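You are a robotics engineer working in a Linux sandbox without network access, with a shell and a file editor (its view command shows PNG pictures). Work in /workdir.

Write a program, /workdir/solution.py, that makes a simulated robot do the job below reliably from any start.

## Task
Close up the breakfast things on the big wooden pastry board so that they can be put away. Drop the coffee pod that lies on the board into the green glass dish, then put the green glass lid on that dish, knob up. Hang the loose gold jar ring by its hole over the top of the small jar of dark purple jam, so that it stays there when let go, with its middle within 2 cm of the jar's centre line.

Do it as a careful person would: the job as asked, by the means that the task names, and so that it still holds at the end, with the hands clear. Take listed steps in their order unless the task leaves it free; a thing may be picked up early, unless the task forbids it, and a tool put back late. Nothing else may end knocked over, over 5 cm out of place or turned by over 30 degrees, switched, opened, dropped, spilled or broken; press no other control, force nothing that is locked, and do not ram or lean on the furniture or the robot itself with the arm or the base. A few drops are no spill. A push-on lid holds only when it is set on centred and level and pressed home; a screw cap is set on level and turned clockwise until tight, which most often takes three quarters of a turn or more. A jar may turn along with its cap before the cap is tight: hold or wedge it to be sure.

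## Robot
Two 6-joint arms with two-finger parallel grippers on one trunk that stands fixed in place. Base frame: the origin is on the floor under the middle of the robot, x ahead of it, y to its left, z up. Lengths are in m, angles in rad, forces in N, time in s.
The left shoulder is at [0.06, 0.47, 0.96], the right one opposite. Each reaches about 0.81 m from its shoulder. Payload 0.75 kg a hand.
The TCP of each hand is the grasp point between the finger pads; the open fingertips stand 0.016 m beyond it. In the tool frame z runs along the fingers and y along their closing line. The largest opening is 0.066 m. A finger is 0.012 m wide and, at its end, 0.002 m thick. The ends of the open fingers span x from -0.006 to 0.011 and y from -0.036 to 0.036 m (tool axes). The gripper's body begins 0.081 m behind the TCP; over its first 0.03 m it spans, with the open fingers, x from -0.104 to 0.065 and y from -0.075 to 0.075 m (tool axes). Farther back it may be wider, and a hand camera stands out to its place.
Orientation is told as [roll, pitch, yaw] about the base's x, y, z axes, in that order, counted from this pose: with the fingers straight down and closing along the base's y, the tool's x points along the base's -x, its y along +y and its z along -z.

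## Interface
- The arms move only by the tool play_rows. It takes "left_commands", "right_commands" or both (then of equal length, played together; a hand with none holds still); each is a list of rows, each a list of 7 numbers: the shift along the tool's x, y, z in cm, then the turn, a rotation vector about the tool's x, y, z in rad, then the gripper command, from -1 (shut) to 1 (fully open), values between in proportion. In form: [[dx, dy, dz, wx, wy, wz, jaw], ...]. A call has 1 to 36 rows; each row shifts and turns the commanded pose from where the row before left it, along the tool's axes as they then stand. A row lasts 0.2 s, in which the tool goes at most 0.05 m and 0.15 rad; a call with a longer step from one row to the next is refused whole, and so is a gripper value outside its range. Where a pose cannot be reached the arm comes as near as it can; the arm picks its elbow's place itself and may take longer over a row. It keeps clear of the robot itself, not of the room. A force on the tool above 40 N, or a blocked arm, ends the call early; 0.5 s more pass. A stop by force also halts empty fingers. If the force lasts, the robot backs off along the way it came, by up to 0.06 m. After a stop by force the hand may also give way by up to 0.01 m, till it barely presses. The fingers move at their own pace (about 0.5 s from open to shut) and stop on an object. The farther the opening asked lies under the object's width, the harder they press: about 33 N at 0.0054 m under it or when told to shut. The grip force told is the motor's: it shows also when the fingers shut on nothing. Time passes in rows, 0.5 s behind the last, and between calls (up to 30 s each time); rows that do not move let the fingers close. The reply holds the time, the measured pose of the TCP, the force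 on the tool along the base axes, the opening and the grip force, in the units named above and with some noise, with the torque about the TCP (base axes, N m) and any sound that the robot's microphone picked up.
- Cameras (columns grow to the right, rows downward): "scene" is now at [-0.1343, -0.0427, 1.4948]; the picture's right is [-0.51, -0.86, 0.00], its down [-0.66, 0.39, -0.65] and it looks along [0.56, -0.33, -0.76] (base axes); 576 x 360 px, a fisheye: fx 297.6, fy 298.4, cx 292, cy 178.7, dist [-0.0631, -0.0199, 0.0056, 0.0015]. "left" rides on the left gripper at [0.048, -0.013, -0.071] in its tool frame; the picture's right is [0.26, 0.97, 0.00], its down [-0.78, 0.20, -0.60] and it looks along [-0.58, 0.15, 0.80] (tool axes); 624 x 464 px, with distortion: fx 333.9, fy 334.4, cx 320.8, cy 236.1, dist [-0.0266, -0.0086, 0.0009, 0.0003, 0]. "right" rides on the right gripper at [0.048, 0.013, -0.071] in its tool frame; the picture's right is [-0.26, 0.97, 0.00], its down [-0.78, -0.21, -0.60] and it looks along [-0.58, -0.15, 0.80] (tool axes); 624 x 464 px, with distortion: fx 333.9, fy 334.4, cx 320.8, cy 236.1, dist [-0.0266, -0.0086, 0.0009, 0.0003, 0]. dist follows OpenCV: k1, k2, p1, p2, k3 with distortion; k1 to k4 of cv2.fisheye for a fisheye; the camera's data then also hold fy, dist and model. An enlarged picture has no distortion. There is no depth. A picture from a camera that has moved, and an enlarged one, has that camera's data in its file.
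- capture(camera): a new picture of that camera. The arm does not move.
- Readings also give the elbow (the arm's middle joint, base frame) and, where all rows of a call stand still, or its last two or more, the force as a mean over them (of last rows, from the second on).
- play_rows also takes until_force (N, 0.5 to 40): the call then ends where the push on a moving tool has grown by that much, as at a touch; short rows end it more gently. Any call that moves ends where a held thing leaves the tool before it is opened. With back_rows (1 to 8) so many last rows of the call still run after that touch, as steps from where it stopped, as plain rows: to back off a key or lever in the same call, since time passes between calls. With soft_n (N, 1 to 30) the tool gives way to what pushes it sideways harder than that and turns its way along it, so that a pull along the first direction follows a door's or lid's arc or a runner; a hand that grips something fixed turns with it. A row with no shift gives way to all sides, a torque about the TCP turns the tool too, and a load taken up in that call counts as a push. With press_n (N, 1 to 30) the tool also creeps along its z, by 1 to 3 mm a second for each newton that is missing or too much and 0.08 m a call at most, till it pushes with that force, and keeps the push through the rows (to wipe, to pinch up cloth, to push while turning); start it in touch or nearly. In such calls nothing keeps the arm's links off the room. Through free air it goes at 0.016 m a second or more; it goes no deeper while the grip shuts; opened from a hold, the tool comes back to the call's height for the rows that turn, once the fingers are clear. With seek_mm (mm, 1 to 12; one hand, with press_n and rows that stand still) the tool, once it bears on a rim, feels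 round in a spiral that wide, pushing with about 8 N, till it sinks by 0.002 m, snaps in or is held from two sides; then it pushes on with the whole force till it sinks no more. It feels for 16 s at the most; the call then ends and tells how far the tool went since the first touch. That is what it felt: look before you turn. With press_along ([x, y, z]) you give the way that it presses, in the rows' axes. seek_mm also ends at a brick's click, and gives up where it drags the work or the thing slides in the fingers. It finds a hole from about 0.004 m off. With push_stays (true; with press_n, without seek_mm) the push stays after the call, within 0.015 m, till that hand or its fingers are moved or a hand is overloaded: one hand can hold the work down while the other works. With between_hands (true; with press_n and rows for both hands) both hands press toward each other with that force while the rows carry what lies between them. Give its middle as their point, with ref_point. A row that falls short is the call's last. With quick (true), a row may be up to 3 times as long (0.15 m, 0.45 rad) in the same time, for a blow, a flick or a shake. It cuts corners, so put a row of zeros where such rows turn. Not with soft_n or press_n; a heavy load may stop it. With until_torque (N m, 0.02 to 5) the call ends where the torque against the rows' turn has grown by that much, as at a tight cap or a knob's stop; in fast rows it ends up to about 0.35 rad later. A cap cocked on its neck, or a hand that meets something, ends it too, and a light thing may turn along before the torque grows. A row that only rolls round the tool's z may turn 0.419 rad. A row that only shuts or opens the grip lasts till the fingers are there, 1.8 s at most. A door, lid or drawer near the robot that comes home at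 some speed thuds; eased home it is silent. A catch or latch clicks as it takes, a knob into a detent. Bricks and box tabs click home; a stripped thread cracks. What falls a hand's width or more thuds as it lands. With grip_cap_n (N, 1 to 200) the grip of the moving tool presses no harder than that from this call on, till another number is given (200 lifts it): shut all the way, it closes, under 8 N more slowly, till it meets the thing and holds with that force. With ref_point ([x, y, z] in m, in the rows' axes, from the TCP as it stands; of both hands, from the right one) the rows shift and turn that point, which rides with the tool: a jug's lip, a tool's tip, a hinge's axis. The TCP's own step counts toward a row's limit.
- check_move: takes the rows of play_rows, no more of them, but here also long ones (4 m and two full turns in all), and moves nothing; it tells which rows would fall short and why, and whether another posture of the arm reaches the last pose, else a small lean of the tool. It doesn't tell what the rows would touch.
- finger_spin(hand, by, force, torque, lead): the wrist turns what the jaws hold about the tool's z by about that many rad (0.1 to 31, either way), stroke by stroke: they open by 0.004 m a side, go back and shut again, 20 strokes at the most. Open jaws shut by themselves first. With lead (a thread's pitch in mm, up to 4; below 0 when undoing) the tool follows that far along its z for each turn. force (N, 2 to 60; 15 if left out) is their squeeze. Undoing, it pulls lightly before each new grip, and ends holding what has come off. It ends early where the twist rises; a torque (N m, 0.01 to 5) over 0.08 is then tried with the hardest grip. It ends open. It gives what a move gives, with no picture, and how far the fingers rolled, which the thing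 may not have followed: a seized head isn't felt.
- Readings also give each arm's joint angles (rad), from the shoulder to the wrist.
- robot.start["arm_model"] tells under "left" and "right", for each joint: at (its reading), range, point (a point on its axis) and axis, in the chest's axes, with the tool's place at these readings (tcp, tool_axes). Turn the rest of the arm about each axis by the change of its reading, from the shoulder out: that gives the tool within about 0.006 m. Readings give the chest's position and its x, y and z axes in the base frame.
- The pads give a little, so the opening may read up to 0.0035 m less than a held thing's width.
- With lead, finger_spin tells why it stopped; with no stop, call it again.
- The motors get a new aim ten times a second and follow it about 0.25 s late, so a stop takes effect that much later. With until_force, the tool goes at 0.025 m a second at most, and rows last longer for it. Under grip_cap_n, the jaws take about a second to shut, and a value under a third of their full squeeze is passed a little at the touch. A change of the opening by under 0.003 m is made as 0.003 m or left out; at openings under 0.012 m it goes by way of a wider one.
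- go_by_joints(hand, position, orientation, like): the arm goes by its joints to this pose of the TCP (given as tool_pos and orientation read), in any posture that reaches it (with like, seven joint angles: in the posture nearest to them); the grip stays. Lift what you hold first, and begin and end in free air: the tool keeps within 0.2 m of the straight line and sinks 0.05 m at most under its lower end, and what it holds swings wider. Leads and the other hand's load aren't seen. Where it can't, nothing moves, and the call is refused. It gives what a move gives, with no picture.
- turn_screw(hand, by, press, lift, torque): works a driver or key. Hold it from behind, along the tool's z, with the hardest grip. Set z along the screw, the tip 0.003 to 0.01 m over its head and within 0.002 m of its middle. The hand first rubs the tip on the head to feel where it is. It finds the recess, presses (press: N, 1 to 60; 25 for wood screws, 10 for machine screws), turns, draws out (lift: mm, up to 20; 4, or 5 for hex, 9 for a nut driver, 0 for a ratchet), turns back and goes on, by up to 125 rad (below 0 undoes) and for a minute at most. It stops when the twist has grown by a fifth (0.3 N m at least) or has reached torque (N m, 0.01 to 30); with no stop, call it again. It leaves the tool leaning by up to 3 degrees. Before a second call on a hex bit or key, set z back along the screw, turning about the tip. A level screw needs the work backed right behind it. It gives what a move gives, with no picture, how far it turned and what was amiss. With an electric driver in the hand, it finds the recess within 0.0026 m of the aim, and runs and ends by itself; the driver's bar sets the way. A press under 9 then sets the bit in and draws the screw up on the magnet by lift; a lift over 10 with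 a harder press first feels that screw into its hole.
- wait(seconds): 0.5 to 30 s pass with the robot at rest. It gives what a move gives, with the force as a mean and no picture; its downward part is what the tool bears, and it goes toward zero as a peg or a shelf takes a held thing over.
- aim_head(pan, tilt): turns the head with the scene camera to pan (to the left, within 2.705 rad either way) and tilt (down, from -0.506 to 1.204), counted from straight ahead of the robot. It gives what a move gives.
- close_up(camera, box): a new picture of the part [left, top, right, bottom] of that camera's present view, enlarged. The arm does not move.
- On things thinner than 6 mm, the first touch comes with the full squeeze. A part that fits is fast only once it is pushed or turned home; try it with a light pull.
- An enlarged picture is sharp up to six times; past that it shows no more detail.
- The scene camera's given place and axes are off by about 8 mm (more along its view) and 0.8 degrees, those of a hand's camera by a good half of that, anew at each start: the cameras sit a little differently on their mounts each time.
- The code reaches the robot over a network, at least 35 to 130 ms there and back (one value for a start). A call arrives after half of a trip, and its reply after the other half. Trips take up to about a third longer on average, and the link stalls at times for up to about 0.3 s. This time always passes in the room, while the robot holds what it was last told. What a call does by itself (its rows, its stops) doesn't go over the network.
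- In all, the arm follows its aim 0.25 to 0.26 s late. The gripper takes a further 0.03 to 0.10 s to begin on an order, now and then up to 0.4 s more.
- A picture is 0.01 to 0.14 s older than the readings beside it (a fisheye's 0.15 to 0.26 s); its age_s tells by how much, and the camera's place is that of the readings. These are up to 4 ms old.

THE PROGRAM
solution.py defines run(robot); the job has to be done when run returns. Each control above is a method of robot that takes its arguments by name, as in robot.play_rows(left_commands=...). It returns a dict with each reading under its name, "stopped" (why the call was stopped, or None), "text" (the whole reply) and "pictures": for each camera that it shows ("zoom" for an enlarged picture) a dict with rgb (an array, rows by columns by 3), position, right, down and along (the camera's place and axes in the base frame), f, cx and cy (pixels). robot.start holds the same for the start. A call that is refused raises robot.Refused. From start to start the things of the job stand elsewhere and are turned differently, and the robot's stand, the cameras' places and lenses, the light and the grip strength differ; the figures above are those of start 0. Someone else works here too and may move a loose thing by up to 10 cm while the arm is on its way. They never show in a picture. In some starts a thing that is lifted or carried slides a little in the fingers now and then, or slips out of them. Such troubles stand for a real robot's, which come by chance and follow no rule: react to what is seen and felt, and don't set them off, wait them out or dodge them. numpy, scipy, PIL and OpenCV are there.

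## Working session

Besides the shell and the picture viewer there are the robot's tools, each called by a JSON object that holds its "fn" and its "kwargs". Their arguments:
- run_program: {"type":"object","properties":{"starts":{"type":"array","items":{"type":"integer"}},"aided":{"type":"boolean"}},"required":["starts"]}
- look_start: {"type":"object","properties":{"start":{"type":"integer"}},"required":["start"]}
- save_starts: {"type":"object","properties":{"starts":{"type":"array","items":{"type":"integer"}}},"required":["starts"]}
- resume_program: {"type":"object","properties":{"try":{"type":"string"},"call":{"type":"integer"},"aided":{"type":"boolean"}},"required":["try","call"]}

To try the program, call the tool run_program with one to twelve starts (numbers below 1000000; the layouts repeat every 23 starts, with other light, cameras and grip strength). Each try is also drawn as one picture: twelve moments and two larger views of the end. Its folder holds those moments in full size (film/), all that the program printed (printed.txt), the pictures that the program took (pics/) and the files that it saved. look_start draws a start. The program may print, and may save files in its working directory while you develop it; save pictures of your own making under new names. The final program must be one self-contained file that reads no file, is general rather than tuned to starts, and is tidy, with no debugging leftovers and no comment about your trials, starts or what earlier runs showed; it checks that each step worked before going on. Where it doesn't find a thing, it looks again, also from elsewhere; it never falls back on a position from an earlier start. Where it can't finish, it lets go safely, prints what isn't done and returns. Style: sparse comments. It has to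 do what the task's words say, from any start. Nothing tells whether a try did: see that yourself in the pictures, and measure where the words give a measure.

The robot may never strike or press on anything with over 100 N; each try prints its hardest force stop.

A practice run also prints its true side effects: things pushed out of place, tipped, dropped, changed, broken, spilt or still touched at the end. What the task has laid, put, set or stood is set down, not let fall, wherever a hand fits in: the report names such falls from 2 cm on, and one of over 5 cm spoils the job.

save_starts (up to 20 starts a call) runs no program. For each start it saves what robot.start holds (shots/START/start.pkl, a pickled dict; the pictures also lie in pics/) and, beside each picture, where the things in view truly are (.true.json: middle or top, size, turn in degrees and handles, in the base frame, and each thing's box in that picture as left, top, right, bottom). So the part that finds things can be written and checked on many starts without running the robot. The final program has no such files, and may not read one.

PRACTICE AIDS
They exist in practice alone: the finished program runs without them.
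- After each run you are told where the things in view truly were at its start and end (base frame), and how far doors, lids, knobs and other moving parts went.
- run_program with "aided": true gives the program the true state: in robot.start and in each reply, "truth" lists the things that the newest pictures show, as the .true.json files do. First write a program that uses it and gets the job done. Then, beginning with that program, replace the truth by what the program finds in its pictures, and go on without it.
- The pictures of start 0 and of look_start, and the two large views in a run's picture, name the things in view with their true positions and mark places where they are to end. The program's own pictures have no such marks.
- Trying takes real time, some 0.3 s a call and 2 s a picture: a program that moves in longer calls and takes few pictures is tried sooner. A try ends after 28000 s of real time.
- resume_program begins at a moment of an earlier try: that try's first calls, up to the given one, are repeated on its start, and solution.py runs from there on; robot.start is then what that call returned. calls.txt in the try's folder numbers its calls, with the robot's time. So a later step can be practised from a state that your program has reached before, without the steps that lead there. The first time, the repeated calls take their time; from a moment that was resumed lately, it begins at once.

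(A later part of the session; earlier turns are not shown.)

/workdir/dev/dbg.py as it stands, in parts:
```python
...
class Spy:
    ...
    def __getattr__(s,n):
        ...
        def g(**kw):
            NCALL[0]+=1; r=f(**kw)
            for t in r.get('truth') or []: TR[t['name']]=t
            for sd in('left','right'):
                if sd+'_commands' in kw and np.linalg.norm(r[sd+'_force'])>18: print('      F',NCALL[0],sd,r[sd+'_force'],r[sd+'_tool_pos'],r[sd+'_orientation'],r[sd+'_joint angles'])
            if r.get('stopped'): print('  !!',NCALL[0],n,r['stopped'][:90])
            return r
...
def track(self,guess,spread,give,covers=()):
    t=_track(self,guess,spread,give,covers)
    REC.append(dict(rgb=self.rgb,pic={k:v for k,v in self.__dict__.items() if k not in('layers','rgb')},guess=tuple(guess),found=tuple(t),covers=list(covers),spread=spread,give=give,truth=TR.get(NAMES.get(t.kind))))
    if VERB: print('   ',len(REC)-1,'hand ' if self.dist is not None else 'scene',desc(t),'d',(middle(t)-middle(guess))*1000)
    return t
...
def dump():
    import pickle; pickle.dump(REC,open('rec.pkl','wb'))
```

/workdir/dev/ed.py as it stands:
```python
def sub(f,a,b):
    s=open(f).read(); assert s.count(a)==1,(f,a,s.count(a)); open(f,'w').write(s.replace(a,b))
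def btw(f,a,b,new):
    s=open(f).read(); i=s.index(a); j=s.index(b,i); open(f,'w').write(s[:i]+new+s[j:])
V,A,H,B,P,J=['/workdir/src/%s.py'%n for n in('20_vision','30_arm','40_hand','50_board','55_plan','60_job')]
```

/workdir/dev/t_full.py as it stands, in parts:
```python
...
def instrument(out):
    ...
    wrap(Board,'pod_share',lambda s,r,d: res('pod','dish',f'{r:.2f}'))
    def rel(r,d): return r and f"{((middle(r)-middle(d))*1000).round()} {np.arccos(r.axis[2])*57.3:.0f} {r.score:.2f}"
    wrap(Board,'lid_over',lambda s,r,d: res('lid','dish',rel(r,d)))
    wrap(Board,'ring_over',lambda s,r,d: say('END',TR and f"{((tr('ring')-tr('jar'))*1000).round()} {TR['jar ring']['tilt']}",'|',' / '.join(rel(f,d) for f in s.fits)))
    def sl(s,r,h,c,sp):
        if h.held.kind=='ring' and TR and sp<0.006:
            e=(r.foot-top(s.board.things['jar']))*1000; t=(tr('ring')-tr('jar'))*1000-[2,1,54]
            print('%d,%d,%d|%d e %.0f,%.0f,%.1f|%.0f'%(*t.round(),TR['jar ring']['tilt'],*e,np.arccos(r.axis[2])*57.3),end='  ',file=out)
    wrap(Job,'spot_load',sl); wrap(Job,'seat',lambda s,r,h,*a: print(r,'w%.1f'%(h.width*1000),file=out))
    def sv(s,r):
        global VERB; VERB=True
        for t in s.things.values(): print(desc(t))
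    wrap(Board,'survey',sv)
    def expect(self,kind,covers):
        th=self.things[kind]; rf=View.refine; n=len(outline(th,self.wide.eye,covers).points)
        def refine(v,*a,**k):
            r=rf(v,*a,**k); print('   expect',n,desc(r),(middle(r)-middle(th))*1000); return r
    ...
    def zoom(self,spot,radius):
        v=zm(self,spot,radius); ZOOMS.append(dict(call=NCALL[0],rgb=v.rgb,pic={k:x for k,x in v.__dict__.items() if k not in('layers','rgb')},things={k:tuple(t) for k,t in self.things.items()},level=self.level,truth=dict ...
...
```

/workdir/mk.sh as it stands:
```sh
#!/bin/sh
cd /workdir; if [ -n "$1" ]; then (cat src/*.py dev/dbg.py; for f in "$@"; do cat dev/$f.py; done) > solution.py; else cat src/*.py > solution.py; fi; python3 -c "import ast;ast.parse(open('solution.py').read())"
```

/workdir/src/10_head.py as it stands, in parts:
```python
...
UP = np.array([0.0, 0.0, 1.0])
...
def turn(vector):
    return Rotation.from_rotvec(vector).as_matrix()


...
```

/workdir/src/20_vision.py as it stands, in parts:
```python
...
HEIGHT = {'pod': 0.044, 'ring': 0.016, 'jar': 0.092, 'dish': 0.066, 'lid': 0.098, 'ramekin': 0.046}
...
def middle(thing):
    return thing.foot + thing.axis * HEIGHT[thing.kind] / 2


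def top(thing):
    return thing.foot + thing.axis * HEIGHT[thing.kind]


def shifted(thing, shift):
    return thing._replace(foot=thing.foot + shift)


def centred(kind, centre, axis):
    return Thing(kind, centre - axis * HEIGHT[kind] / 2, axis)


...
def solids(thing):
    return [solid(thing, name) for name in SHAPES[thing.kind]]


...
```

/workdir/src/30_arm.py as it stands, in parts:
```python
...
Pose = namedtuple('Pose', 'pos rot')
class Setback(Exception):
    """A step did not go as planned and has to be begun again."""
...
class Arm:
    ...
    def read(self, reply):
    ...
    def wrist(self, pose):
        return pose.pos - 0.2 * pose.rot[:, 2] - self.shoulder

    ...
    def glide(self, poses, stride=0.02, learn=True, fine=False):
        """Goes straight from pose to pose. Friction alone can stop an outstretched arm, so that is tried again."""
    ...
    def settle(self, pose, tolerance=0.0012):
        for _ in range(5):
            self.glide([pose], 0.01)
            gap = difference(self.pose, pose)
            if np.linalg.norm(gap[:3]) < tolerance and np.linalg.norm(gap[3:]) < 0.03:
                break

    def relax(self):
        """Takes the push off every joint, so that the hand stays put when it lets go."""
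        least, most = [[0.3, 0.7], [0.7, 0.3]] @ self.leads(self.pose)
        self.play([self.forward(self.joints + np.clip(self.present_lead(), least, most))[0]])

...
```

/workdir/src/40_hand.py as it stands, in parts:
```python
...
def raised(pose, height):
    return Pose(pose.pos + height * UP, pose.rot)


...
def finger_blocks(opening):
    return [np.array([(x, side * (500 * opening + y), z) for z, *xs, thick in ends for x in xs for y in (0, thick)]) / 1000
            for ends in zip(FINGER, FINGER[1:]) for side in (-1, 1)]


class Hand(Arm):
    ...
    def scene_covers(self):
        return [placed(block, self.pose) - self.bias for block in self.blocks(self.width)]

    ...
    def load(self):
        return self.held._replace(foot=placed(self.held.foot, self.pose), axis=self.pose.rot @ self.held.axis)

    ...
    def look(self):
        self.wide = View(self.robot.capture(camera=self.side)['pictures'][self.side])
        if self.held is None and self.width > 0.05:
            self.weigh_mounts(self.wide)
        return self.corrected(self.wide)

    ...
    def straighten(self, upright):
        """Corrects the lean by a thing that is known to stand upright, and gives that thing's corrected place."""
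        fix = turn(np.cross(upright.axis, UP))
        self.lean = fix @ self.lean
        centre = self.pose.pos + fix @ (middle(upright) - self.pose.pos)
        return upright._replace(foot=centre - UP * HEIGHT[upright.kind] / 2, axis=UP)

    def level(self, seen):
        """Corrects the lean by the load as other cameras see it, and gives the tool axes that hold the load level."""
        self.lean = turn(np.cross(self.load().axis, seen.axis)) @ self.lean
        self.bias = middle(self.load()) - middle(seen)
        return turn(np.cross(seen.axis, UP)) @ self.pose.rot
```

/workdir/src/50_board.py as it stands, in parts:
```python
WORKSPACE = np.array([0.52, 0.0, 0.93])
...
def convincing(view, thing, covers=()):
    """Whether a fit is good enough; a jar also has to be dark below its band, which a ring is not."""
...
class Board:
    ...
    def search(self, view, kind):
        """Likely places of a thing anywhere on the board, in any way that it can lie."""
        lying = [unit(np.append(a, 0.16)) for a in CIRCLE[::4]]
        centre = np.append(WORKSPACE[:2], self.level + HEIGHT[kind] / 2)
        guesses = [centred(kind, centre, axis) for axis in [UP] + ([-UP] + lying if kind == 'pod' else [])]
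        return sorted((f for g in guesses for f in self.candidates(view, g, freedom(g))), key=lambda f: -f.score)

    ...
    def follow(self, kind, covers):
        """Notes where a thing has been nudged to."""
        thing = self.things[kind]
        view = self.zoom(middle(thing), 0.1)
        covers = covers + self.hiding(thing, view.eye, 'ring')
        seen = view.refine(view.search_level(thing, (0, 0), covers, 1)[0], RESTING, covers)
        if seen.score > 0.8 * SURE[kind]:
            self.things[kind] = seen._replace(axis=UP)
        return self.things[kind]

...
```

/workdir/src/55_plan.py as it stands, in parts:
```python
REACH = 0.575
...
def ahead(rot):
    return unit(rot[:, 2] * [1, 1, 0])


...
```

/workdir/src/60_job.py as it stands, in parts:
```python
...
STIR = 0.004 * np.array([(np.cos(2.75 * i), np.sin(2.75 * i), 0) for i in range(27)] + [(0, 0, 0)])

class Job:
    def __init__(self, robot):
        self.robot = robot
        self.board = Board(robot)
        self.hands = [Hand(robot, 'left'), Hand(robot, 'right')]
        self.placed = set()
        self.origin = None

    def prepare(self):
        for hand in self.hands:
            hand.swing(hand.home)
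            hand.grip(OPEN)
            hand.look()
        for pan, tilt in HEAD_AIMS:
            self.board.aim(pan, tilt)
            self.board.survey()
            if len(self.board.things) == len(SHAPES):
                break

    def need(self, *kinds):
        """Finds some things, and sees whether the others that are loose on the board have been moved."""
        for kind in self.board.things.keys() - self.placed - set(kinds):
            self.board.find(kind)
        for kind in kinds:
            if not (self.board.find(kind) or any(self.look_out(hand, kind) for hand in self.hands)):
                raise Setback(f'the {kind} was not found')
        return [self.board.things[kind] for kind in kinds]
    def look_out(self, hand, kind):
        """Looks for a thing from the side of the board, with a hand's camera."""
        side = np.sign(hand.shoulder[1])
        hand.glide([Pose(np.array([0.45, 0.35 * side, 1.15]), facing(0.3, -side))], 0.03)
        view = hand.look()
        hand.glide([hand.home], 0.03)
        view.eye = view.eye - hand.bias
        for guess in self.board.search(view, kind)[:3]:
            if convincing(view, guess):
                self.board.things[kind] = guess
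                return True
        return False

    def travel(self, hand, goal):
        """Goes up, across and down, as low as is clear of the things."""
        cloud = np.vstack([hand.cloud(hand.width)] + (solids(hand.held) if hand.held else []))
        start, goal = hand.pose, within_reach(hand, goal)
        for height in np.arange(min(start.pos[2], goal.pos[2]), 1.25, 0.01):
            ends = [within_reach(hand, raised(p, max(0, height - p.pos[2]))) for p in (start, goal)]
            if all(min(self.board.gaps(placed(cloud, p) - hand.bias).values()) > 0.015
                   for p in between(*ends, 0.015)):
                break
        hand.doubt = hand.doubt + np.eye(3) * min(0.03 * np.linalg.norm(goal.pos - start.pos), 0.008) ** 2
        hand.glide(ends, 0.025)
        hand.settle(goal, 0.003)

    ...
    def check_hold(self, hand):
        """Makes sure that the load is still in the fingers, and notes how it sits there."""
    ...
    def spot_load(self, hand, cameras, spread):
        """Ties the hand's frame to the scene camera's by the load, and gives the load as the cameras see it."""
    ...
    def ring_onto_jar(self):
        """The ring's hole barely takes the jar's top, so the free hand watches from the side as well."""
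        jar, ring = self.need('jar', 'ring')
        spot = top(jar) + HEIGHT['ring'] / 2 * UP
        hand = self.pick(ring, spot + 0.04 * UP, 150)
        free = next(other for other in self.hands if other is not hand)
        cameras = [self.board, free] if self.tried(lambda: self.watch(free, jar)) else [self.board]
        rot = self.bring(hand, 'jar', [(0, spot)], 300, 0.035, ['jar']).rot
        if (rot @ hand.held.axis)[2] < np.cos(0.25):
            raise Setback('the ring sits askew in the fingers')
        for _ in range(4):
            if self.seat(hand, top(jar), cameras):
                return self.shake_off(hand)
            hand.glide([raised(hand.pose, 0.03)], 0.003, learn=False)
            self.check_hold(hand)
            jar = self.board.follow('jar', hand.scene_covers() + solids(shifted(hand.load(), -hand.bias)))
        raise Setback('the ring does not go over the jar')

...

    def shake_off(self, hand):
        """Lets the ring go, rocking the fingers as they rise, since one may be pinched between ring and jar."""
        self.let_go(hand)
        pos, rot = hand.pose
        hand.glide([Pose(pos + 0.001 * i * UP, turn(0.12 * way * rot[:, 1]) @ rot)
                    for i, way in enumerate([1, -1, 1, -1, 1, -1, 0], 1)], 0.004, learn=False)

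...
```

{"fn": "run_program", "kwargs": {"starts": [19,11], "aided": true}}

```text
start 19: the program ran to its end; ended at 250 s after 197 calls; force stops 0; side effects: none; picture: runs/059_start19/film.png
truly, at the start (base frame, m): coffee pod middle [0.555, 0.159, 0.956], turned 0.0 degrees; candy dish middle [0.575, -0.061, 0.967], turned 0.0 degrees; candy dish lid middle [0.575, -0.211, 0.983], turned 0.0 degrees; jar ring middle [0.557, 0.064, 0.942], turned 0.0 degrees; preserve jar middle [0.65, 0.054, 0.98], turned 0.0 degrees
truly, at the end (base frame, m): candy dish middle [0.575, -0.061, 0.967], turned 0.0 degrees; candy dish lid middle [0.57, -0.061, 1.049], turned 12.0 degrees; jar ring middle [0.657, 0.066, 1.025], turned -28.0 degrees; preserve jar middle [0.658, 0.058, 0.98], turned -15.0 degrees
truly, parts that move: island top drawer slides from 0 (shut) to 410 (open) mm: 0 at the start, 0 to 0 on the way, 0 at the end
0,-3,12|0 e -0,-1,11.7|1  3,-3,-3|8 e 2,4,-2.1|6  False w1.6
-1,-4,11|3 e 0,-2,11.7|2  -2,0,-5|18 e 4,3,-6.1|12  False w1.3
-10,2,4|7 e -8,2,3.4|6  SB 185 the left arm was stopped: stopped in row 25 (left hand): the held thing left the tool; the commanded pose is n
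END [-1.  8. 45.] 36 | [-3.  8. 44.] 35 0.86 / [ 3.  5. 29.] 1 0.38
Done.

start 11: the program ran to its end; ended at 325 s after 228 calls; force stops 0; side effects: none; picture: runs/059_start11/film.png
truly, at the start (base frame, m): coffee pod middle [0.489, 0.185, 0.956], turned 0.0 degrees; candy dish middle [0.509, -0.035, 0.967], turned 0.0 degrees; candy dish lid middle [0.509, -0.185, 0.983], turned 0.0 degrees; jar ring middle [0.491, 0.09, 0.942], turned 0.0 degrees; preserve jar middle [0.584, 0.08, 0.98], turned 0.0 degrees; ramekin middle [0.579, 0.195, 0.957], turned 0.0 degrees
truly, at the end (base frame, m): candy dish middle [0.509, -0.035, 0.967], turned 0.0 degrees; candy dish lid middle [0.506, -0.034, 1.049], turned 32.0 degrees; jar ring middle [0.58, 0.088, 1.004], turned -34.0 degrees; preserve jar middle [0.578, 0.088, 0.98], turned -5.0 degrees; ramekin middle [0.579, 0.195, 0.957], turned 0.0 degrees
truly, parts that move: island top drawer slides from 0 (shut) to 410 (open) mm: 0 at the start, 0 to 0 on the way, 0 at the end
-1,-3,14|2 e 0,-1,12.7|2  2,-5,1|2 e 1,-1,-0.3|1  False w1.5
-2,-2,14|1 e -1,-1,13.4|1  2,-6,0|1 e 1,1,-3.4|5  False w1.5
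-1,0,12|2 e 0,2,11.4|0  1,-4,-1|2 e -1,-0,-1.6|1  False w1.5
-3,-2,14|2 e -2,-1,13.0|0  -1,-2,-5|3 e 1,2,-6.6|1  True w1.5
END [ 2.  0. 24.] 0 | [-6.  5. 38.] 45 0.35 / [ 0.  0. 24.] 1 0.82
Done.
```

```bash
cd /workdir; grep -v '^ *F ' runs/059_start19/log.txt | sed -n '/PICK ring/,$p' | grep 'glide\|ring mid' | sed 's/  */ /g' | cut -c1-190 | tail -n +4 | head -70
```

```text
 21 hand ring mid=[563.5 71.7 940.4] ax=[-0.1 0.1] sc=0.90 err=[ 6.5 7.7 -1.6] ttilt=0 d [ 0.1 -0.4 0.2]
 glide 114 [-0.3 -0.4 0.3] dj [-41. -7. 112. 16.] lead [-47.7 -10.8 -16.5 5.4] L [ -8.3 -48. 2.5 -11. ] el 1.46
 22 hand ring mid=[565.4 75.9 961. ] ax=[-0.4 0.4] sc=0.89 err=[ 6.4 7.9 -2. ] ttilt=0 d [ 3.1 -0.4 0.4]
 glide 122 [ 0.4 -0.2 -2.9] dj [ 205. -664. 1071. 206.] lead [-14.3 -4.8 8.3 -2. ] L [-12.5 -55.8 2.5 -6.7] el 0.80
 glide 123 [-0.9 -0.2 -0. ] dj [-7. 4. 13. 0.] lead [-53.2 -0.3 10. -4.9] L [-12.5 -54. 0.5 -6.7] el 0.80
 25 hand ring mid=[ 644.7 68.1 1068. ] ax=[-3.3 2.7] sc=0.92 err=[ 2.7 4.1 -2. ] ttilt=4 d [-1.2 -0.2 0.7]
 26 scene ring mid=[ 643.9 52.1 1067.2] ax=[-8.4 3.8] sc=0.65 err=[ 1.9 -11.9 -2.8] ttilt=4 d [-0.8 3.6 -0.5]
 27 scene ring mid=[ 645.7 52.9 1069.7] ax=[-4.5 3.1] sc=0.75 err=[ 3.7 -11.1 -0.3] ttilt=4 d [1.8 0.8 2.5]
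 28 scene ring mid=[ 652. 65.5 1065.9] ax=[-3.7 1. ] sc=0.78 err=[10. 1.5 -4.1] ttilt=4 d [ 6.4 12.7 -3.8]
 glide 129 [0.4 0. 0. ] dj [ 159. -258. -34. 178.] lead [-17.9 4.6 2.6 -7.3] L [-16.3 -56.8 0.5 1.2] el 0.55
 29 scene ring mid=[ 659.2 40.8 1043.5] ax=[0.1 0.9] sc=0.68 err=[ 7.2 -11.2 -2.5] ttilt=0 d [-0. -1.2 -0.5]
 30 scene ring mid=[ 658.7 41.7 1043.5] ax=[ 1. -0.3] sc=0.65 err=[ 6.7 -10.3 -2.5] ttilt=0 d [-0.4 0.8 -0.1]
 glide 132 [-0.9 0.2 3.3] dj [-21. 50. 2. -35.] lead [-54.5 8. -1.9 -15.2] L [-16.3 -55.2 5.8 1.2] el 0.59
 glide 133 [-0.6 0.2 -3.4] dj [ 0. 19. 0. -14.] lead [-15. -4.3 -4.4 -10.3] L [-15.4 -55.3 -1.3 1.2] el 0.61
 glide 134 [-0.4 0. -1.5] dj [ 3. -10. -2. 5.] lead [-16.3 0.6 -5.2 -8.5] L [-16. -55.3 -1.3 0.8] el 0.60
 glide 136 [ 2.7 3.8 -1.2] dj [ 0. 10. -6. -1.] lead [-18.6 1.9 -6.5 -8.4] L [-16. -55.4 -1.3 0.8] el 0.61
 glide 138 [0.8 1.4 2.8] dj [ -2. 4. -14. -14.] lead [-17.4 4.4 6.6 -14.1] L [-16. -55.3 -1.3 0.8] el 0.62
 glide 140 [1.7 2.1 2.3] dj [ -1. 21. 10. -35.] lead [-13.5 -5.7 -0.4 -1.2] L [-16. -55.4 -1.3 0.8] el 0.64
 glide 142 [2.7 3. 1. ] dj [ 0. 0. 7. 15.] lead [-12.5 -3.4 -0.5 -3. ] L [-16. -55.4 -1.3 0.8] el 0.64
 31 scene ring mid=[ 660.9 44.6 1024.4] ax=[0. 0.3] sc=0.00 err=[ 5.9 -11.4 -6.6] ttilt=8 d [-1.6 0. -2.6]
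 32 scene ring mid=[ 661.6 46. 1030.1] ax=[ 6.2 -0.9] sc=0.57 err=[ 6.6 -10. -0.9] ttilt=8 d [-0.9 1.4 3.2]
 glide 146 [ 0.7 0.7 -0.7] dj [ 57. -211. -23. 154.] lead [-23.6 15.2 0.4 -17.9] L [-16. -55.5 -1.3 0.8] el 0.43
 33 hand ring mid=[ 662. 61.1 1062. ] ax=[1. 0.6] sc=0.81 err=[5. 5.1 2. ] ttilt=8 d [3.5 1.1 4.4]
 34 scene ring mid=[ 664.2 45.1 1057. ] ax=[ 6.1 -3. ] sc=0.76 err=[ 7.2 -10.9 -3. ] ttilt=8 d [-1.8 -1.9 -6.8]
 35 scene ring mid=[ 665. 53.1 1056.5] ax=[ 7.1 -4.8] sc=0.68 err=[ 8. -2.9 -3.5] ttilt=8 d [ 1.3 8. -1. ]
 glide 151 [-0.4 -0.3 2.2] dj [-171. 434. 46. -393.] lead [-51.5 -2.6 3.3 -7.6] L [-16. -52.4 -2.2 0.8] el 0.87
 36 scene ring mid=[ 658.5 43.8 1046. ] ax=[-0.7 1. ] sc=0.67 err=[ 7.5 -11.2 1. ] ttilt=3 d [-0.4 -1.8 -0.3]
 37 scene ring mid=[ 659.5 45.5 1042.6] ax=[-2.7 1.1] sc=0.71 err=[ 8.5 -9.5 -2.4] ttilt=3 d [ 0.8 1.5 -3.4]
 glide 154 [-0.8 2.2 -0.4] dj [ 0. 2. -9. 28.] lead [ -5.5 -20.2 3. 4.6] L [ -8.6 -52.2 -2.2 -13.9] el 0.87
 glide 156 [ 4.5 6.7 -4.3] dj [ 7. 19. 7. -29.] lead [-10.7 -15.6 -10.7 1.9] L [ -8.6 -52.3 -2.2 -13.9] el 0.89
 glide 158 [4. 5.7 0.2] dj [ 4. -8. 3. -4.] lead [-14.3 5.3 -11. -13.8] L [ -8.6 -52.3 -2.2 -13.9] el 0.88
 glide 160 [3.9 5.7 1.6] dj [ 1. 5. 2. -19.] lead [-16.4 5.4 -9.1 -11.9] L [ -8.6 -52.4 -2.2 -13.9] el 0.89
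 glide 162 [ 2.7 3.4 -0.5] dj [ 0. -2. 19. 26.] lead [-17.1 -5.6 -16.3 -0.3] L [ -8.6 -52.4 -2.2 -13.9] el 0.88
 38 scene ring mid=[ 662.1 49.8 1026.7] ax=[0.3 0.7] sc=0.00 err=[ 8.1 -10.2 -2.3] ttilt=18 d [0. 0. 0.]
 39 scene ring mid=[ 661.4 50.4 1025.5] ax=[-11.4 6.5] sc=0.71 err=[ 7.4 -9.6 -3.5] ttilt=18 d [-0.7 0.7 -1.2]
 glide 166 [ 0. 1. -3.2] dj [ 2. -92. -27. 92.] lead [ -6. -28. -1.5 9.7] L [ -8.6 -52.4 -2.2 -13.9] el 0.79
 40 hand ring mid=[ 665.2 75.8 1068.2] ax=[-0.2 2.3] sc=0.57 err=[10.2 14.8 13.2] ttilt=18 d [6.3 7.2 7.7]
 41 scene ring mid=[ 663.1 49.7 1054.7] ax=[-7.8 7.9] sc=0.63 err=[ 8.1 -11.3 -0.3] ttilt=18 d [-4.7 -8.3 -5.7]
 42 scene ring mid=[ 665.1 63.4 1051.8] ax=[-12.1 5.2] sc=0.79 err=[10.1 2.4 -3.2] ttilt=18 d [ 1.3 13.5 -2.7]
 glide 171 [-9.3 7.4 -4.2] dj [ 119. -290. -52. 370.] lead [ 1.4 -31.9 2.2 8.1] L [ -1.6 -51.6 -2.2 -26.5] el 0.50
 glide 172 [-5.3 2.1 -2.8] dj [ 103. -204. 2. 102.] lead [ 25.2 -82.3 -4.4 34.4] L [ 17.1 -52.4 -2.2 -62. ] el 0.30
 glide 173 [-3.5 2.6 -9.5] dj [ -7. 35. -7. -25.] lead [ 24.8 -100.1 -1.6 52.4] L [ 22.5 -52.6 -2.2 -62. ] el 0.33
 glide 174 [-9.4 4.4 -5.5] dj [-88. 157. 16. -75.] lead [-51.9 -9.1 -6.4 -2.5] L [ 22.5 -51.8 -7. -62. ] el 0.49
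 glide 175 [-7.2 2.5 -9. ] dj [ 107. -210. -9. 127.] lead [ -3.9 -19.8 -7.7 4.3] L [ 4.1 -52.5 -7. -32.4] el 0.28
 43 scene ring mid=[ 654.9 48.6 1034.9] ax=[ 1.1 -0.8] sc=0.00 err=[ 8.9 -12.4 -3.1] ttilt=7 d [0. 0. 0.]
 44 scene ring mid=[ 654.6 49.2 1035.4] ax=[3.1 5.7] sc=0.77 err=[ 8.6 -11.8 -2.6] ttilt=7 d [-0.3 0.5 0.4]
 glide 178 [-9.8 7.3 13.2] dj [ -7. -40. -84. 34.] lead [-28.8 -30.9 -1.9 7.2] L [ 4.1 -35.6 -7. -31.4] el 0.24
 glide 179 [-5.2 3.6 -4.8] dj [ 9. 45. 0. -48.] lead [ -8.6 -16.2 1.4 3.4] L [ -4.8 -36.4 -7. -20.8] el 0.28
 glide 180 [-7.7 6.4 -5. ] dj [-25. 39. 4. 0.] lead [ -9.1 -74.9 -1.4 35.7] L [ -4.8 -17.3 -7. -20.8] el 0.32
 glide 181 [-7.4 5. -3.2] dj [ 28. -58. 0. 27.] lead [-16.8 5. -1.1 -14.2] L [-13.2 -17.3 -7. -2.8] el 0.27
 glide 182 [-6.4 4.3 -5.8] dj [-28. 65. 0. -44.] lead [ 18.3 -68.8 -3.4 38.1] L [ 8.9 -17.4 -7. -2.8] el 0.33
 glide 184 [ 4.6 10. -12.9] dj [ 46. -46. -13. 0.] lead [-27. 63.2 2.4 -31.8] L [ 8.9 -18.1 -7. -2.8] el 0.28
```

```bash
cd /workdir; cat > /tmp/e3.py <<'EOF'
exec(open('/workdir/dev/ed.py').read())
btw(J,"        for _ in range(4):\n            if self.seat","    def shake_off",'''        for tries_left in (3, 2, 1, 0):
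            lowest, highest = self.seat(hand, top(jar), cameras)
            if (highest if tries_left else lowest) < -0.0025:
                return self.shake_off(hand)
            hand.glide([raised(hand.pose, 0.012 - lowest)], 0.003, learn=False)
            self.check_hold(hand)
            jar = self.board.follow('jar', hand.scene_covers() + solids(shifted(hand.load(), -hand.bias)))
        raise Setback('the ring does not go over the jar')

    def seat(self, hand, spot, cameras):
        """Lowers the ring while stirring it to and fro, and gives the span of its rim's heights over the jar's top."""
        def at(height, aside=0):
            return Pose(spot + hand.bias + height * UP + aside - rot @ hand.held.foot, rot)

        for hover, spread in ((0.012, 0.012), (0.005, 0.005)):
            rot = hand.level(self.spot_load(hand, cameras, spread))
            while np.linalg.norm(hand.wrist(at(0))) > REACH + 0.007 and dip(rot @ hand.held.axis) < 0.008:
                rot = turn(0.01 * np.cross(ahead(rot), UP)) @ rot
            hand.settle(at(hover + dip(rot @ hand.held.axis)), 0.003)
        room = np.min((finger_blocks(hand.width)[0] - hand.held.foot) @ hand.held.axis)
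        heights = np.linspace(0.002 + dip(rot @ hand.held.axis), -np.clip(room - 0.001, 0.004, 0.006), len(STIR))
        strokes = list(map(at, heights, STIR))
        for first in range(0, len(strokes), 7):
            hand.glide(strokes[first:first + 7], 0.0015, learn=False, fine=True)
        hand.relax()
        ring = self.spot_load(hand, cameras, 0.005)
        return (ring.foot - spot)[2] + np.array([-1, 1]) * dip(ring.axis)

''')
sub(J,"""

class Job:""",'''

def dip(axis):
    """How far the low side of the ring's hole lies under its middle."""
    return 0.031 * np.linalg.norm(axis[:2])


class Job:''')
btw(J,"        view = hand.look()\n        hand.glide([hand.home]","    def travel",'''        hand.look()
        found = False
        for guess in self.board.search(hand.zoom(WORKSPACE, 0.4), kind)[:3]:
            view = hand.zoom(middle(guess), 0.1)
            thing = view.track(guess, 0.04, (0.03, 0.03, 0.03, 0.05))
            if found := convincing(view, thing):
                if guess.axis[2] > 0.99:
                    thing = shifted(hand.straighten(shifted(thing, hand.bias)), -hand.bias)
                self.board.things[kind] = shifted(thing, (middle(guess) - middle(thing)) * UP)
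                break
        hand.glide([hand.home], 0.03)
        return found

''')
sub('/workdir/dev/t_full.py',"print(r,'w%.1f'%(h.width*1000),file=out)","print(r*1000,'w%.1f el%.2f'%(h.width*1000,h.joints[2]),file=out)")
EOF
python3 /tmp/e3.py; cat > dev/t_look.py <<'EOF'
def run(robot):
    global VERB
    VERB=False
    job=Job(Spy(robot)); job.prepare()
    for kind in ('pod','ring','jar','lid','dish'):
        t=job.board.things[kind]; s=kind
        for hand in job.hands:
            del job.board.things[kind]; n=len(REC)
            r=job.look_out(hand,kind)
            s+=f" | {r} {[round(float(q['found'][3]),2) for q in REC[n:]]} "+(f"{(job.board.things[kind].foot-t.foot)*1000}" if r else '')
            job.board.things[kind]=t
        print(s)
    dump()
EOF
./mk.sh t_look; python3 --version
```

```text
Python 3.13.15
```

{"fn": "run_program", "kwargs": {"starts": [2,12,20], "aided": true}}

```text
start 2: the program ran to its end; ended at 94 s after 71 calls; force stops 0; side effects: none; picture: runs/060_start2/film.png
truly, at the start (base frame, m): coffee pod middle [0.38, 0.135, 0.956], turned 0.0 degrees; candy dish middle [0.4, -0.085, 0.967], turned 0.0 degrees; candy dish lid middle [0.4, -0.235, 0.983], turned 0.0 degrees; jar ring middle [0.382, 0.04, 0.942], turned 0.0 degrees; preserve jar middle [0.475, 0.03, 0.98], turned 0.0 degrees; ramekin middle [0.47, 0.145, 0.957], turned 0.0 degrees
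truly, at the end (base frame, m): coffee pod middle [0.38, 0.135, 0.956], turned 0.0 degrees; candy dish middle [0.4, -0.085, 0.967], turned 0.0 degrees; candy dish lid middle [0.4, -0.235, 0.983], turned 0.0 degrees; jar ring middle [0.382, 0.04, 0.942], turned 0.0 degrees; preserve jar middle [0.475, 0.03, 0.98], turned 0.0 degrees; ramekin middle [0.47, 0.145, 0.957], turned 0.0 degrees
      F 17 left [-16.9, 4.9, -11.9] [0.4512, 0.3487, 1.1515] [0.009, -0.3, -1.007] [0.201, 0.063, 0.0, 1.215, 0.208, 1.646, -0.768]
      F 22 right [-15.6, -3.5, -9.5] [0.4517, -0.3484, 1.1526] [-0.007, -0.307, 0.998] [0.197, 0.061, 0.0, 1.215, 0.215, 1.642, -0.763]
pod | True [0.59] [ -9.8 -31.6  21.5] | False [0.47, 0.4, 0.42] 
      F 29 left [-16.0, 3.6, -11.5] [0.451, 0.3502, 1.1499] [0.0, -0.304, -1.002] [0.19, 0.061, 0.0, 1.223, 0.218, 1.642, -0.773]
      F 34 right [-16.0, -3.8, -10.9] [0.451, -0.3508, 1.1493] [-0.003, -0.302, 1.005] [0.192, 0.059, 0.0, 1.227, 0.215, 1.641, -0.775]
ring | True [0.58] [-6.2 -4.3 -0. ] | False [0.33] 
      F 39 left [-16.3, 4.0, -12.2] [0.4491, 0.35, 1.1503] [0.039, -0.221, -1.007] [0.237, 0.082, 0.0, 1.182, 0.126, 1.691, -0.738]
      F 44 right [-14.7, -3.6, -10.7] [0.4502, -0.3501, 1.1514] [-0.005, -0.3, 1.0] [0.195, 0.059, 0.0, 1.22, 0.213, 1.646, -0.766]
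jar | False [0.22]  | False [] 
      F 48 left [-16.4, 4.5, -12.3] [0.4501, 0.3496, 1.1503] [0.035, -0.22, -1.012] [0.237, 0.089, 0.0, 1.173, 0.129, 1.696, -0.745]
      F 55 right [-15.6, -3.7, -11.5] [0.4496, -0.3497, 1.1506] [0.003, -0.3, 1.0] [0.194, 0.061, 0.0, 1.222, 0.218, 1.649, -0.768]
lid | False [0.16, 0.18, 0.14]  | True [0.64] [13.2  1.8  0. ]
      F 60 left [-17.0, 4.1, -12.4] [0.4493, 0.3504, 1.1498] [0.035, -0.221, -1.007] [0.236, 0.084, 0.0, 1.182, 0.129, 1.693, -0.742]
      F 67 right [-14.8, -3.4, -11.6] [0.4508, -0.3499, 1.1497] [-0.024, -0.311, 1.009] [0.199, 0.045, 0.0, 1.246, 0.206, 1.616, -0.775]
dish | False [0.25, 0.22, 0.21]  | True [0.56] [266.1 314.5   0. ]

start 12: the program ran to its end; ended at 86 s after 68 calls; force stops 0; side effects: none; picture: runs/060_start12/film.png
truly, at the start (base frame, m): coffee pod middle [0.555, 0.226, 0.956], turned 0.0 degrees; candy dish middle [0.575, 0.006, 0.967], turned 0.0 degrees; candy dish lid middle [0.575, -0.144, 0.983], turned 0.0 degrees; jar ring middle [0.557, 0.131, 0.942], turned 0.0 degrees; preserve jar middle [0.65, 0.121, 0.98], turned 0.0 degrees
truly, at the end (base frame, m): coffee pod middle [0.555, 0.226, 0.956], turned 0.0 degrees; candy dish middle [0.575, 0.006, 0.967], turned 0.0 degrees; candy dish lid middle [0.575, -0.144, 0.983], turned 0.0 degrees; jar ring middle [0.557, 0.131, 0.942], turned 0.0 degrees; preserve jar middle [0.65, 0.121, 0.98], turned 0.0 degrees
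      F 22 right [-16.3, -4.7, -11.5] [0.4519, -0.3505, 1.1525] [-0.007, -0.304, 1.0] [0.192, 0.063, 0.0, 1.211, 0.213, 1.648, -0.768]
pod | True [0.71] [-8.8  3.8 -0. ] | True [0.69] [  86.6 -145.9   20.2]
      F 32 right [-16.8, -4.6, -12.3] [0.4503, -0.3473, 1.1487] [-0.004, -0.302, 1.004] [0.201, 0.059, 0.0, 1.229, 0.213, 1.637, -0.764]
ring | True [0.74] [-15.4   4.   -0. ] | False [0.45] 
      F 42 right [-16.8, -4.4, -13.2] [0.451, -0.3498, 1.1522] [-0.002, -0.299, 1.005] [0.194, 0.065, 0.0, 1.208, 0.215, 1.656, -0.77]
jar | True [0.72] [-16.8  -2.2  -0. ] | False [0.44, 0.73, 0.34] 
      F 54 right [-16.5, -3.4, -12.1] [0.4498, -0.3489, 1.1487] [0.0, -0.302, 1.0] [0.195, 0.058, 0.0, 1.232, 0.216, 1.639, -0.768]
lid | False [0.12]  | True [0.71] [-5.4  2.4  0. ]
      F 64 right [-16.9, -3.1, -11.2] [0.4492, -0.3546, 1.15] [0.057, -0.338, 0.981] [0.148, 0.061, 0.0, 1.232, 0.288, 1.658, -0.791]
dish | True [0.61] [-20.7  -8.5  -0. ] | True [0.69] [ 1.5  7.4 -0.1]

start 20: the program ran to its end; ended at 89 s after 78 calls; force stops 0; side effects: none; picture: runs/060_start20/film.png
truly, at the start (base frame, m): coffee pod middle [0.481, 0.135, 0.956], turned 0.0 degrees; candy dish middle [0.501, -0.085, 0.967], turned 0.0 degrees; candy dish lid middle [0.501, -0.235, 0.983], turned 0.0 degrees; jar ring middle [0.483, 0.04, 0.942], turned 0.0 degrees; preserve jar middle [0.576, 0.03, 0.98], turned 0.0 degrees
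truly, at the end (base frame, m): coffee pod middle [0.481, 0.135, 0.956], turned 0.0 degrees; candy dish middle [0.501, -0.085, 0.967], turned 0.0 degrees; candy dish lid middle [0.501, -0.235, 0.983], turned 0.0 degrees; jar ring middle [0.483, 0.04, 0.942], turned 0.0 degrees; preserve jar middle [0.576, 0.03, 0.98], turned 0.0 degrees
      F 17 left [-16.3, 4.5, -12.3] [0.4515, 0.3491, 1.1511] [0.005, -0.304, -1.002] [0.195, 0.061, 0.0, 1.218, 0.213, 1.641, -0.766]
pod | True [0.57] [71.1 20.5 19.1] | True [0.51] [209.8 -17.7  18.5]
      F 27 left [-14.9, 4.3, -11.7] [0.4498, 0.3486, 1.1511] [0.004, -0.304, -1.0] [0.197, 0.058, 0.0, 1.223, 0.215, 1.642, -0.764]
ring | False [0.41, 0.37, 0.3]  | False [0.53, 0.43, 0.49] 
      F 41 left [-16.2, 3.8, -12.3] [0.4497, 0.3507, 1.1501] [0.0, -0.304, -1.002] [0.192, 0.056, 0.0, 1.229, 0.216, 1.642, -0.771]
jar | True [0.75] [16.   5.1  0. ] | False [0.68, 0.38, 0.59] 
      F 53 left [-16.4, 4.6, -11.6] [0.4515, 0.3499, 1.1497] [0.018, -0.302, -1.002] [0.199, 0.054, 0.0, 1.232, 0.202, 1.628, -0.766]
lid | False [0.21, 0.17, 0.16]  | True [0.7] [32.7 12.1 -0. ]
      F 65 left [-16.5, 3.3, -10.8] [0.4493, 0.3499, 1.1497] [0.016, -0.309, -1.003] [0.197, 0.044, 0.0, 1.248, 0.211, 1.621, -0.77]
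      F 72 right [-13.8, -3.3, -11.5] [0.4493, -0.3497, 1.1508] [-0.023, -0.321, 1.005] [0.195, 0.035, 0.0, 1.257, 0.215, 1.607, -0.773]
dish | False [0.4, 0.28, 0.24]  | False [0.5, 0.55, 0.2]
```

```bash
cd /workdir; cat > /tmp/e4.py <<'EOF'
exec(open('/workdir/dev/ed.py').read())
btw(J,"        hand.look()\n        found = False","    def travel",'''        hand.look()
        guesses = self.board.search(hand.zoom(WORKSPACE, 0.4), kind)[:4]
        views = [hand.zoom(middle(guess), 0.1) for guess in guesses]
        fits = [view.track(guess, 0.04, (0.03, 0.03, 0.03, 0.05)) for view, guess in zip(views, guesses)]
        fits = [fit for view, fit in zip(views, fits) if convincing(view, fit)]
        hand.glide([hand.home], 0.03)
        if fits:
            best = max(fits, key=lambda fit: fit.score)
            ray = middle(best) - views[0].eye
            centre = views[0].eye + ray * (self.board.level + HEIGHT[kind] / 2 - views[0].eye[2]) / ray[2]
            self.board.things[kind] = centred(kind, centre, UP if best.axis[2] > 0.95 else best.axis)
            self.board.follow(kind, [])
        return bool(fits)

''')
sub(B,"seen._replace(axis=UP)","seen._replace(axis=thing.axis)")
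EOF
python3 /tmp/e4.py; sed -i "s/if sd+'_commands' in kw and np.linalg.norm(r\[sd+'_force'\])>18/if sd+'_commands' in kw and np.linalg.norm(r[sd+'_force'])>28/" dev/dbg.py; ./mk.sh t_full
```

```text
(no output)
```

{"fn": "run_program", "kwargs": {"starts": [19,42,65,88,35,58], "aided": true}}

```text
start 19: the program ran to its end; ended at 180 s after 156 calls; force stops 0; side effects: none; picture: runs/061_start19/film.png
truly, at the start (base frame, m): coffee pod middle [0.555, 0.159, 0.956], turned 0.0 degrees; candy dish middle [0.575, -0.061, 0.967], turned 0.0 degrees; candy dish lid middle [0.575, -0.211, 0.983], turned 0.0 degrees; jar ring middle [0.557, 0.064, 0.942], turned 0.0 degrees; preserve jar middle [0.65, 0.054, 0.98], turned 0.0 degrees
truly, at the end (base frame, m): candy dish middle [0.575, -0.061, 0.967], turned 0.0 degrees; candy dish lid middle [0.573, -0.06, 1.049], turned 13.0 degrees; jar ring middle [0.653, 0.055, 1.004], turned -22.0 degrees; preserve jar middle [0.65, 0.056, 0.98], turned 1.0 degrees
truly, parts that move: island top drawer slides from 0 (shut) to 410 (open) mm: 0 at the start, 0 to 0 on the way, 0 at the end
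4,0,12|3 e 3,1,12.5|2  1,-2,-8|2 e 1,2,-8.0|3  [-9.5 -6.5] w1.6 el0.75
END [ 3. -1. 24.] 0 | [-6.  4. 38.] 46 0.35 / [ 0. -0. 24.] 1 0.82
Done.

start 42: the program ran to its end; ended at 278 s after 210 calls; force stops 0; side effects: none; picture: runs/061_start42/film.png
truly, at the start (base frame, m): coffee pod middle [0.555, 0.159, 0.956], turned 0.0 degrees; candy dish middle [0.575, -0.061, 0.967], turned 0.0 degrees; candy dish lid middle [0.575, -0.211, 0.983], turned 0.0 degrees; jar ring middle [0.557, 0.064, 0.942], turned 0.0 degrees; preserve jar middle [0.65, 0.054, 0.98], turned 0.0 degrees
truly, at the end (base frame, m): candy dish middle [0.575, -0.061, 0.967], turned 0.0 degrees; candy dish lid middle [0.576, -0.062, 1.049], turned 12.0 degrees; jar ring middle [0.647, 0.056, 1.026], turned -16.0 degrees; preserve jar middle [0.645, 0.057, 0.98], turned 2.0 degrees
truly, parts that move: island top drawer slides from 0 (shut) to 410 (open) mm: 0 at the start, 0 to 0 on the way, 0 at the end
0,-5,20|11 e 3,1,16.6|11  -6,-5,0|1 e -3,-0,-2.6|6  [-5.9  0.7] w1.5 el0.91
0,-1,18|3 e -1,-0,16.1|5  4,-4,3|5 e 1,1,-0.0|1  [-0.4  0.3] w1.5 el0.99
-1,-5,16|3 e -1,-3,13.3|1  0,-2,-8|4 e 1,2,-9.6|5  [-12.2  -7. ] w1.5 el1.11
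END [ 2. -1. 46.] 4 | [-2. -1. 48.] 2 0.73 / [ 2. -0. 27.] 0 0.16
Done.

start 65: the program ran to its end; ended at 178 s after 149 calls; force stops 0; side effects: none; picture: runs/061_start65/film.png
truly, at the start (base frame, m): coffee pod middle [0.555, 0.159, 0.956], turned 0.0 degrees; candy dish middle [0.575, -0.061, 0.967], turned 0.0 degrees; candy dish lid middle [0.575, -0.211, 0.983], turned 0.0 degrees; jar ring middle [0.557, 0.064, 0.942], turned 0.0 degrees; preserve jar middle [0.65, 0.054, 0.98], turned 0.0 degrees
truly, at the end (base frame, m): candy dish middle [0.575, -0.061, 0.967], turned 0.0 degrees; candy dish lid middle [0.568, -0.058, 1.049], turned 12.0 degrees; jar ring middle [0.65, 0.059, 1.004], turned 31.0 degrees; preserve jar middle [0.648, 0.058, 0.98], turned 1.0 degrees
truly, parts that move: island top drawer slides from 0 (shut) to 410 (open) mm: 0 at the start, 0 to 0 on the way, 0 at the end
1,-1,13|2 e 1,-1,13.5|0  1,-1,-7|2 e 0,4,-6.7|3  [-8.  -5.3] w1.5 el0.66
END [ 2.  1. 24.] 0 | [-6.  4. 39.] 45 0.38 / [ 0.  0. 24.] 1 0.83
Done.

start 88: the program ran to its end; ended at 279 s after 200 calls; force stops 0; side effects: none; picture: runs/061_start88/film.png
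truly, at the start (base frame, m): coffee pod middle [0.555, 0.159, 0.956], turned 0.0 degrees; candy dish middle [0.575, -0.061, 0.967], turned 0.0 degrees; candy dish lid middle [0.575, -0.211, 0.983], turned 0.0 degrees; jar ring middle [0.557, 0.064, 0.942], turned 0.0 degrees; preserve jar middle [0.65, 0.054, 0.98], turned 0.0 degrees
truly, at the end (base frame, m): candy dish middle [0.575, -0.061, 0.967], turned 0.0 degrees; candy dish lid middle [0.57, -0.06, 1.049], turned 12.0 degrees; jar ring middle [0.656, 0.056, 1.027], turned -23.0 degrees; preserve jar middle [0.651, 0.058, 0.98], turned -7.0 degrees
truly, parts that move: island top drawer slides from 0 (shut) to 410 (open) mm: 0 at the start, 0 to 0 on the way, 0 at the end
3,3,12|3 e 1,4,11.4|1  0,-1,-3|5 e 3,2,-3.3|4  [-5.4 -1.2] w1.6 el0.75
1,-1,15|3 e -1,1,13.8|0  1,-2,-3|6 e 2,1,-3.7|4  [-6.1 -1.3] w1.6 el0.75
1,-3,11|3 e -0,-0,10.4|0  2,-2,-6|13 e -1,1,-7.7|7  [-11.4  -3.9] w1.4 el0.80
END [ 5. -2. 47.] 15 | [ 0. -1. 46.] 14 0.82 / [ 2. -2. 27.] 0 0.11
Done.

start 35: the program ran to its end; ended at 193 s after 164 calls; force stops 2, the hardest at 40 N; side effects: none; picture: runs/061_start35/film.png
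truly, at the start (base frame, m): coffee pod middle [0.555, 0.226, 0.956], turned 0.0 degrees; candy dish middle [0.575, 0.006, 0.967], turned 0.0 degrees; candy dish lid middle [0.575, -0.144, 0.983], turned 0.0 degrees; jar ring middle [0.557, 0.131, 0.942], turned 0.0 degrees; preserve jar middle [0.65, 0.121, 0.98], turned 0.0 degrees
truly, at the end (base frame, m): coffee pod middle [0.583, -0.005, 0.963], turned -99.0 degrees; candy dish middle [0.575, 0.006, 0.967], turned 0.0 degrees; candy dish lid middle [0.579, 0.006, 1.049], turned -10.0 degrees; jar ring middle [0.65, 0.125, 1.004], turned 22.0 degrees; preserve jar middle [0.647, 0.125, 0.98], turned -3.0 degrees
truly, parts that move: island top drawer slides from 0 (shut) to 410 (open) mm: 0 at the start, 0 to 0 on the way, 0 at the end
0,-2,13|2 e -0,-2,13.5|1  2,-2,-7|1 e 1,2,-6.6|1  [-7.1 -6. ] w1.5 el1.00
END [ 3.  0. 24.] 0 | [-5.  5. 39.] 45 0.37 / [ 0.  0. 25.] 0 0.81
Done.

start 58: the program ran to its end; ended at 193 s after 157 calls; force stops 0; side effects: none; picture: runs/061_start58/film.png
truly, at the start (base frame, m): coffee pod middle [0.555, 0.226, 0.956], turned 0.0 degrees; candy dish middle [0.575, 0.006, 0.967], turned 0.0 degrees; candy dish lid middle [0.575, -0.144, 0.983], turned 0.0 degrees; jar ring middle [0.557, 0.131, 0.942], turned 0.0 degrees; preserve jar middle [0.65, 0.121, 0.98], turned 0.0 degrees; ramekin middle [0.645, 0.236, 0.957], turned 0.0 degrees
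truly, at the end (base frame, m): candy dish middle [0.575, 0.006, 0.967], turned 0.0 degrees; candy dish lid middle [0.577, 0.005, 1.049], turned 37.0 degrees; jar ring middle [0.649, 0.121, 1.004], turned 25.0 degrees; preserve jar middle [0.646, 0.121, 0.98], turned -4.0 degrees
truly, parts that move: island top drawer slides from 0 (shut) to 410 (open) mm: 0 at the start, 0 to 0 on the way, 0 at the end
-1,-2,14|0 e -0,-1,14.0|0  2,-1,-8|1 e 1,0,-8.1|2  [-9.2 -6.9] w1.4 el1.05
END [ 3.  0. 24.] 0 | [-6.  4. 38.] 46 0.34 / [ 0. -0. 25.] 1 0.84
Done.
```

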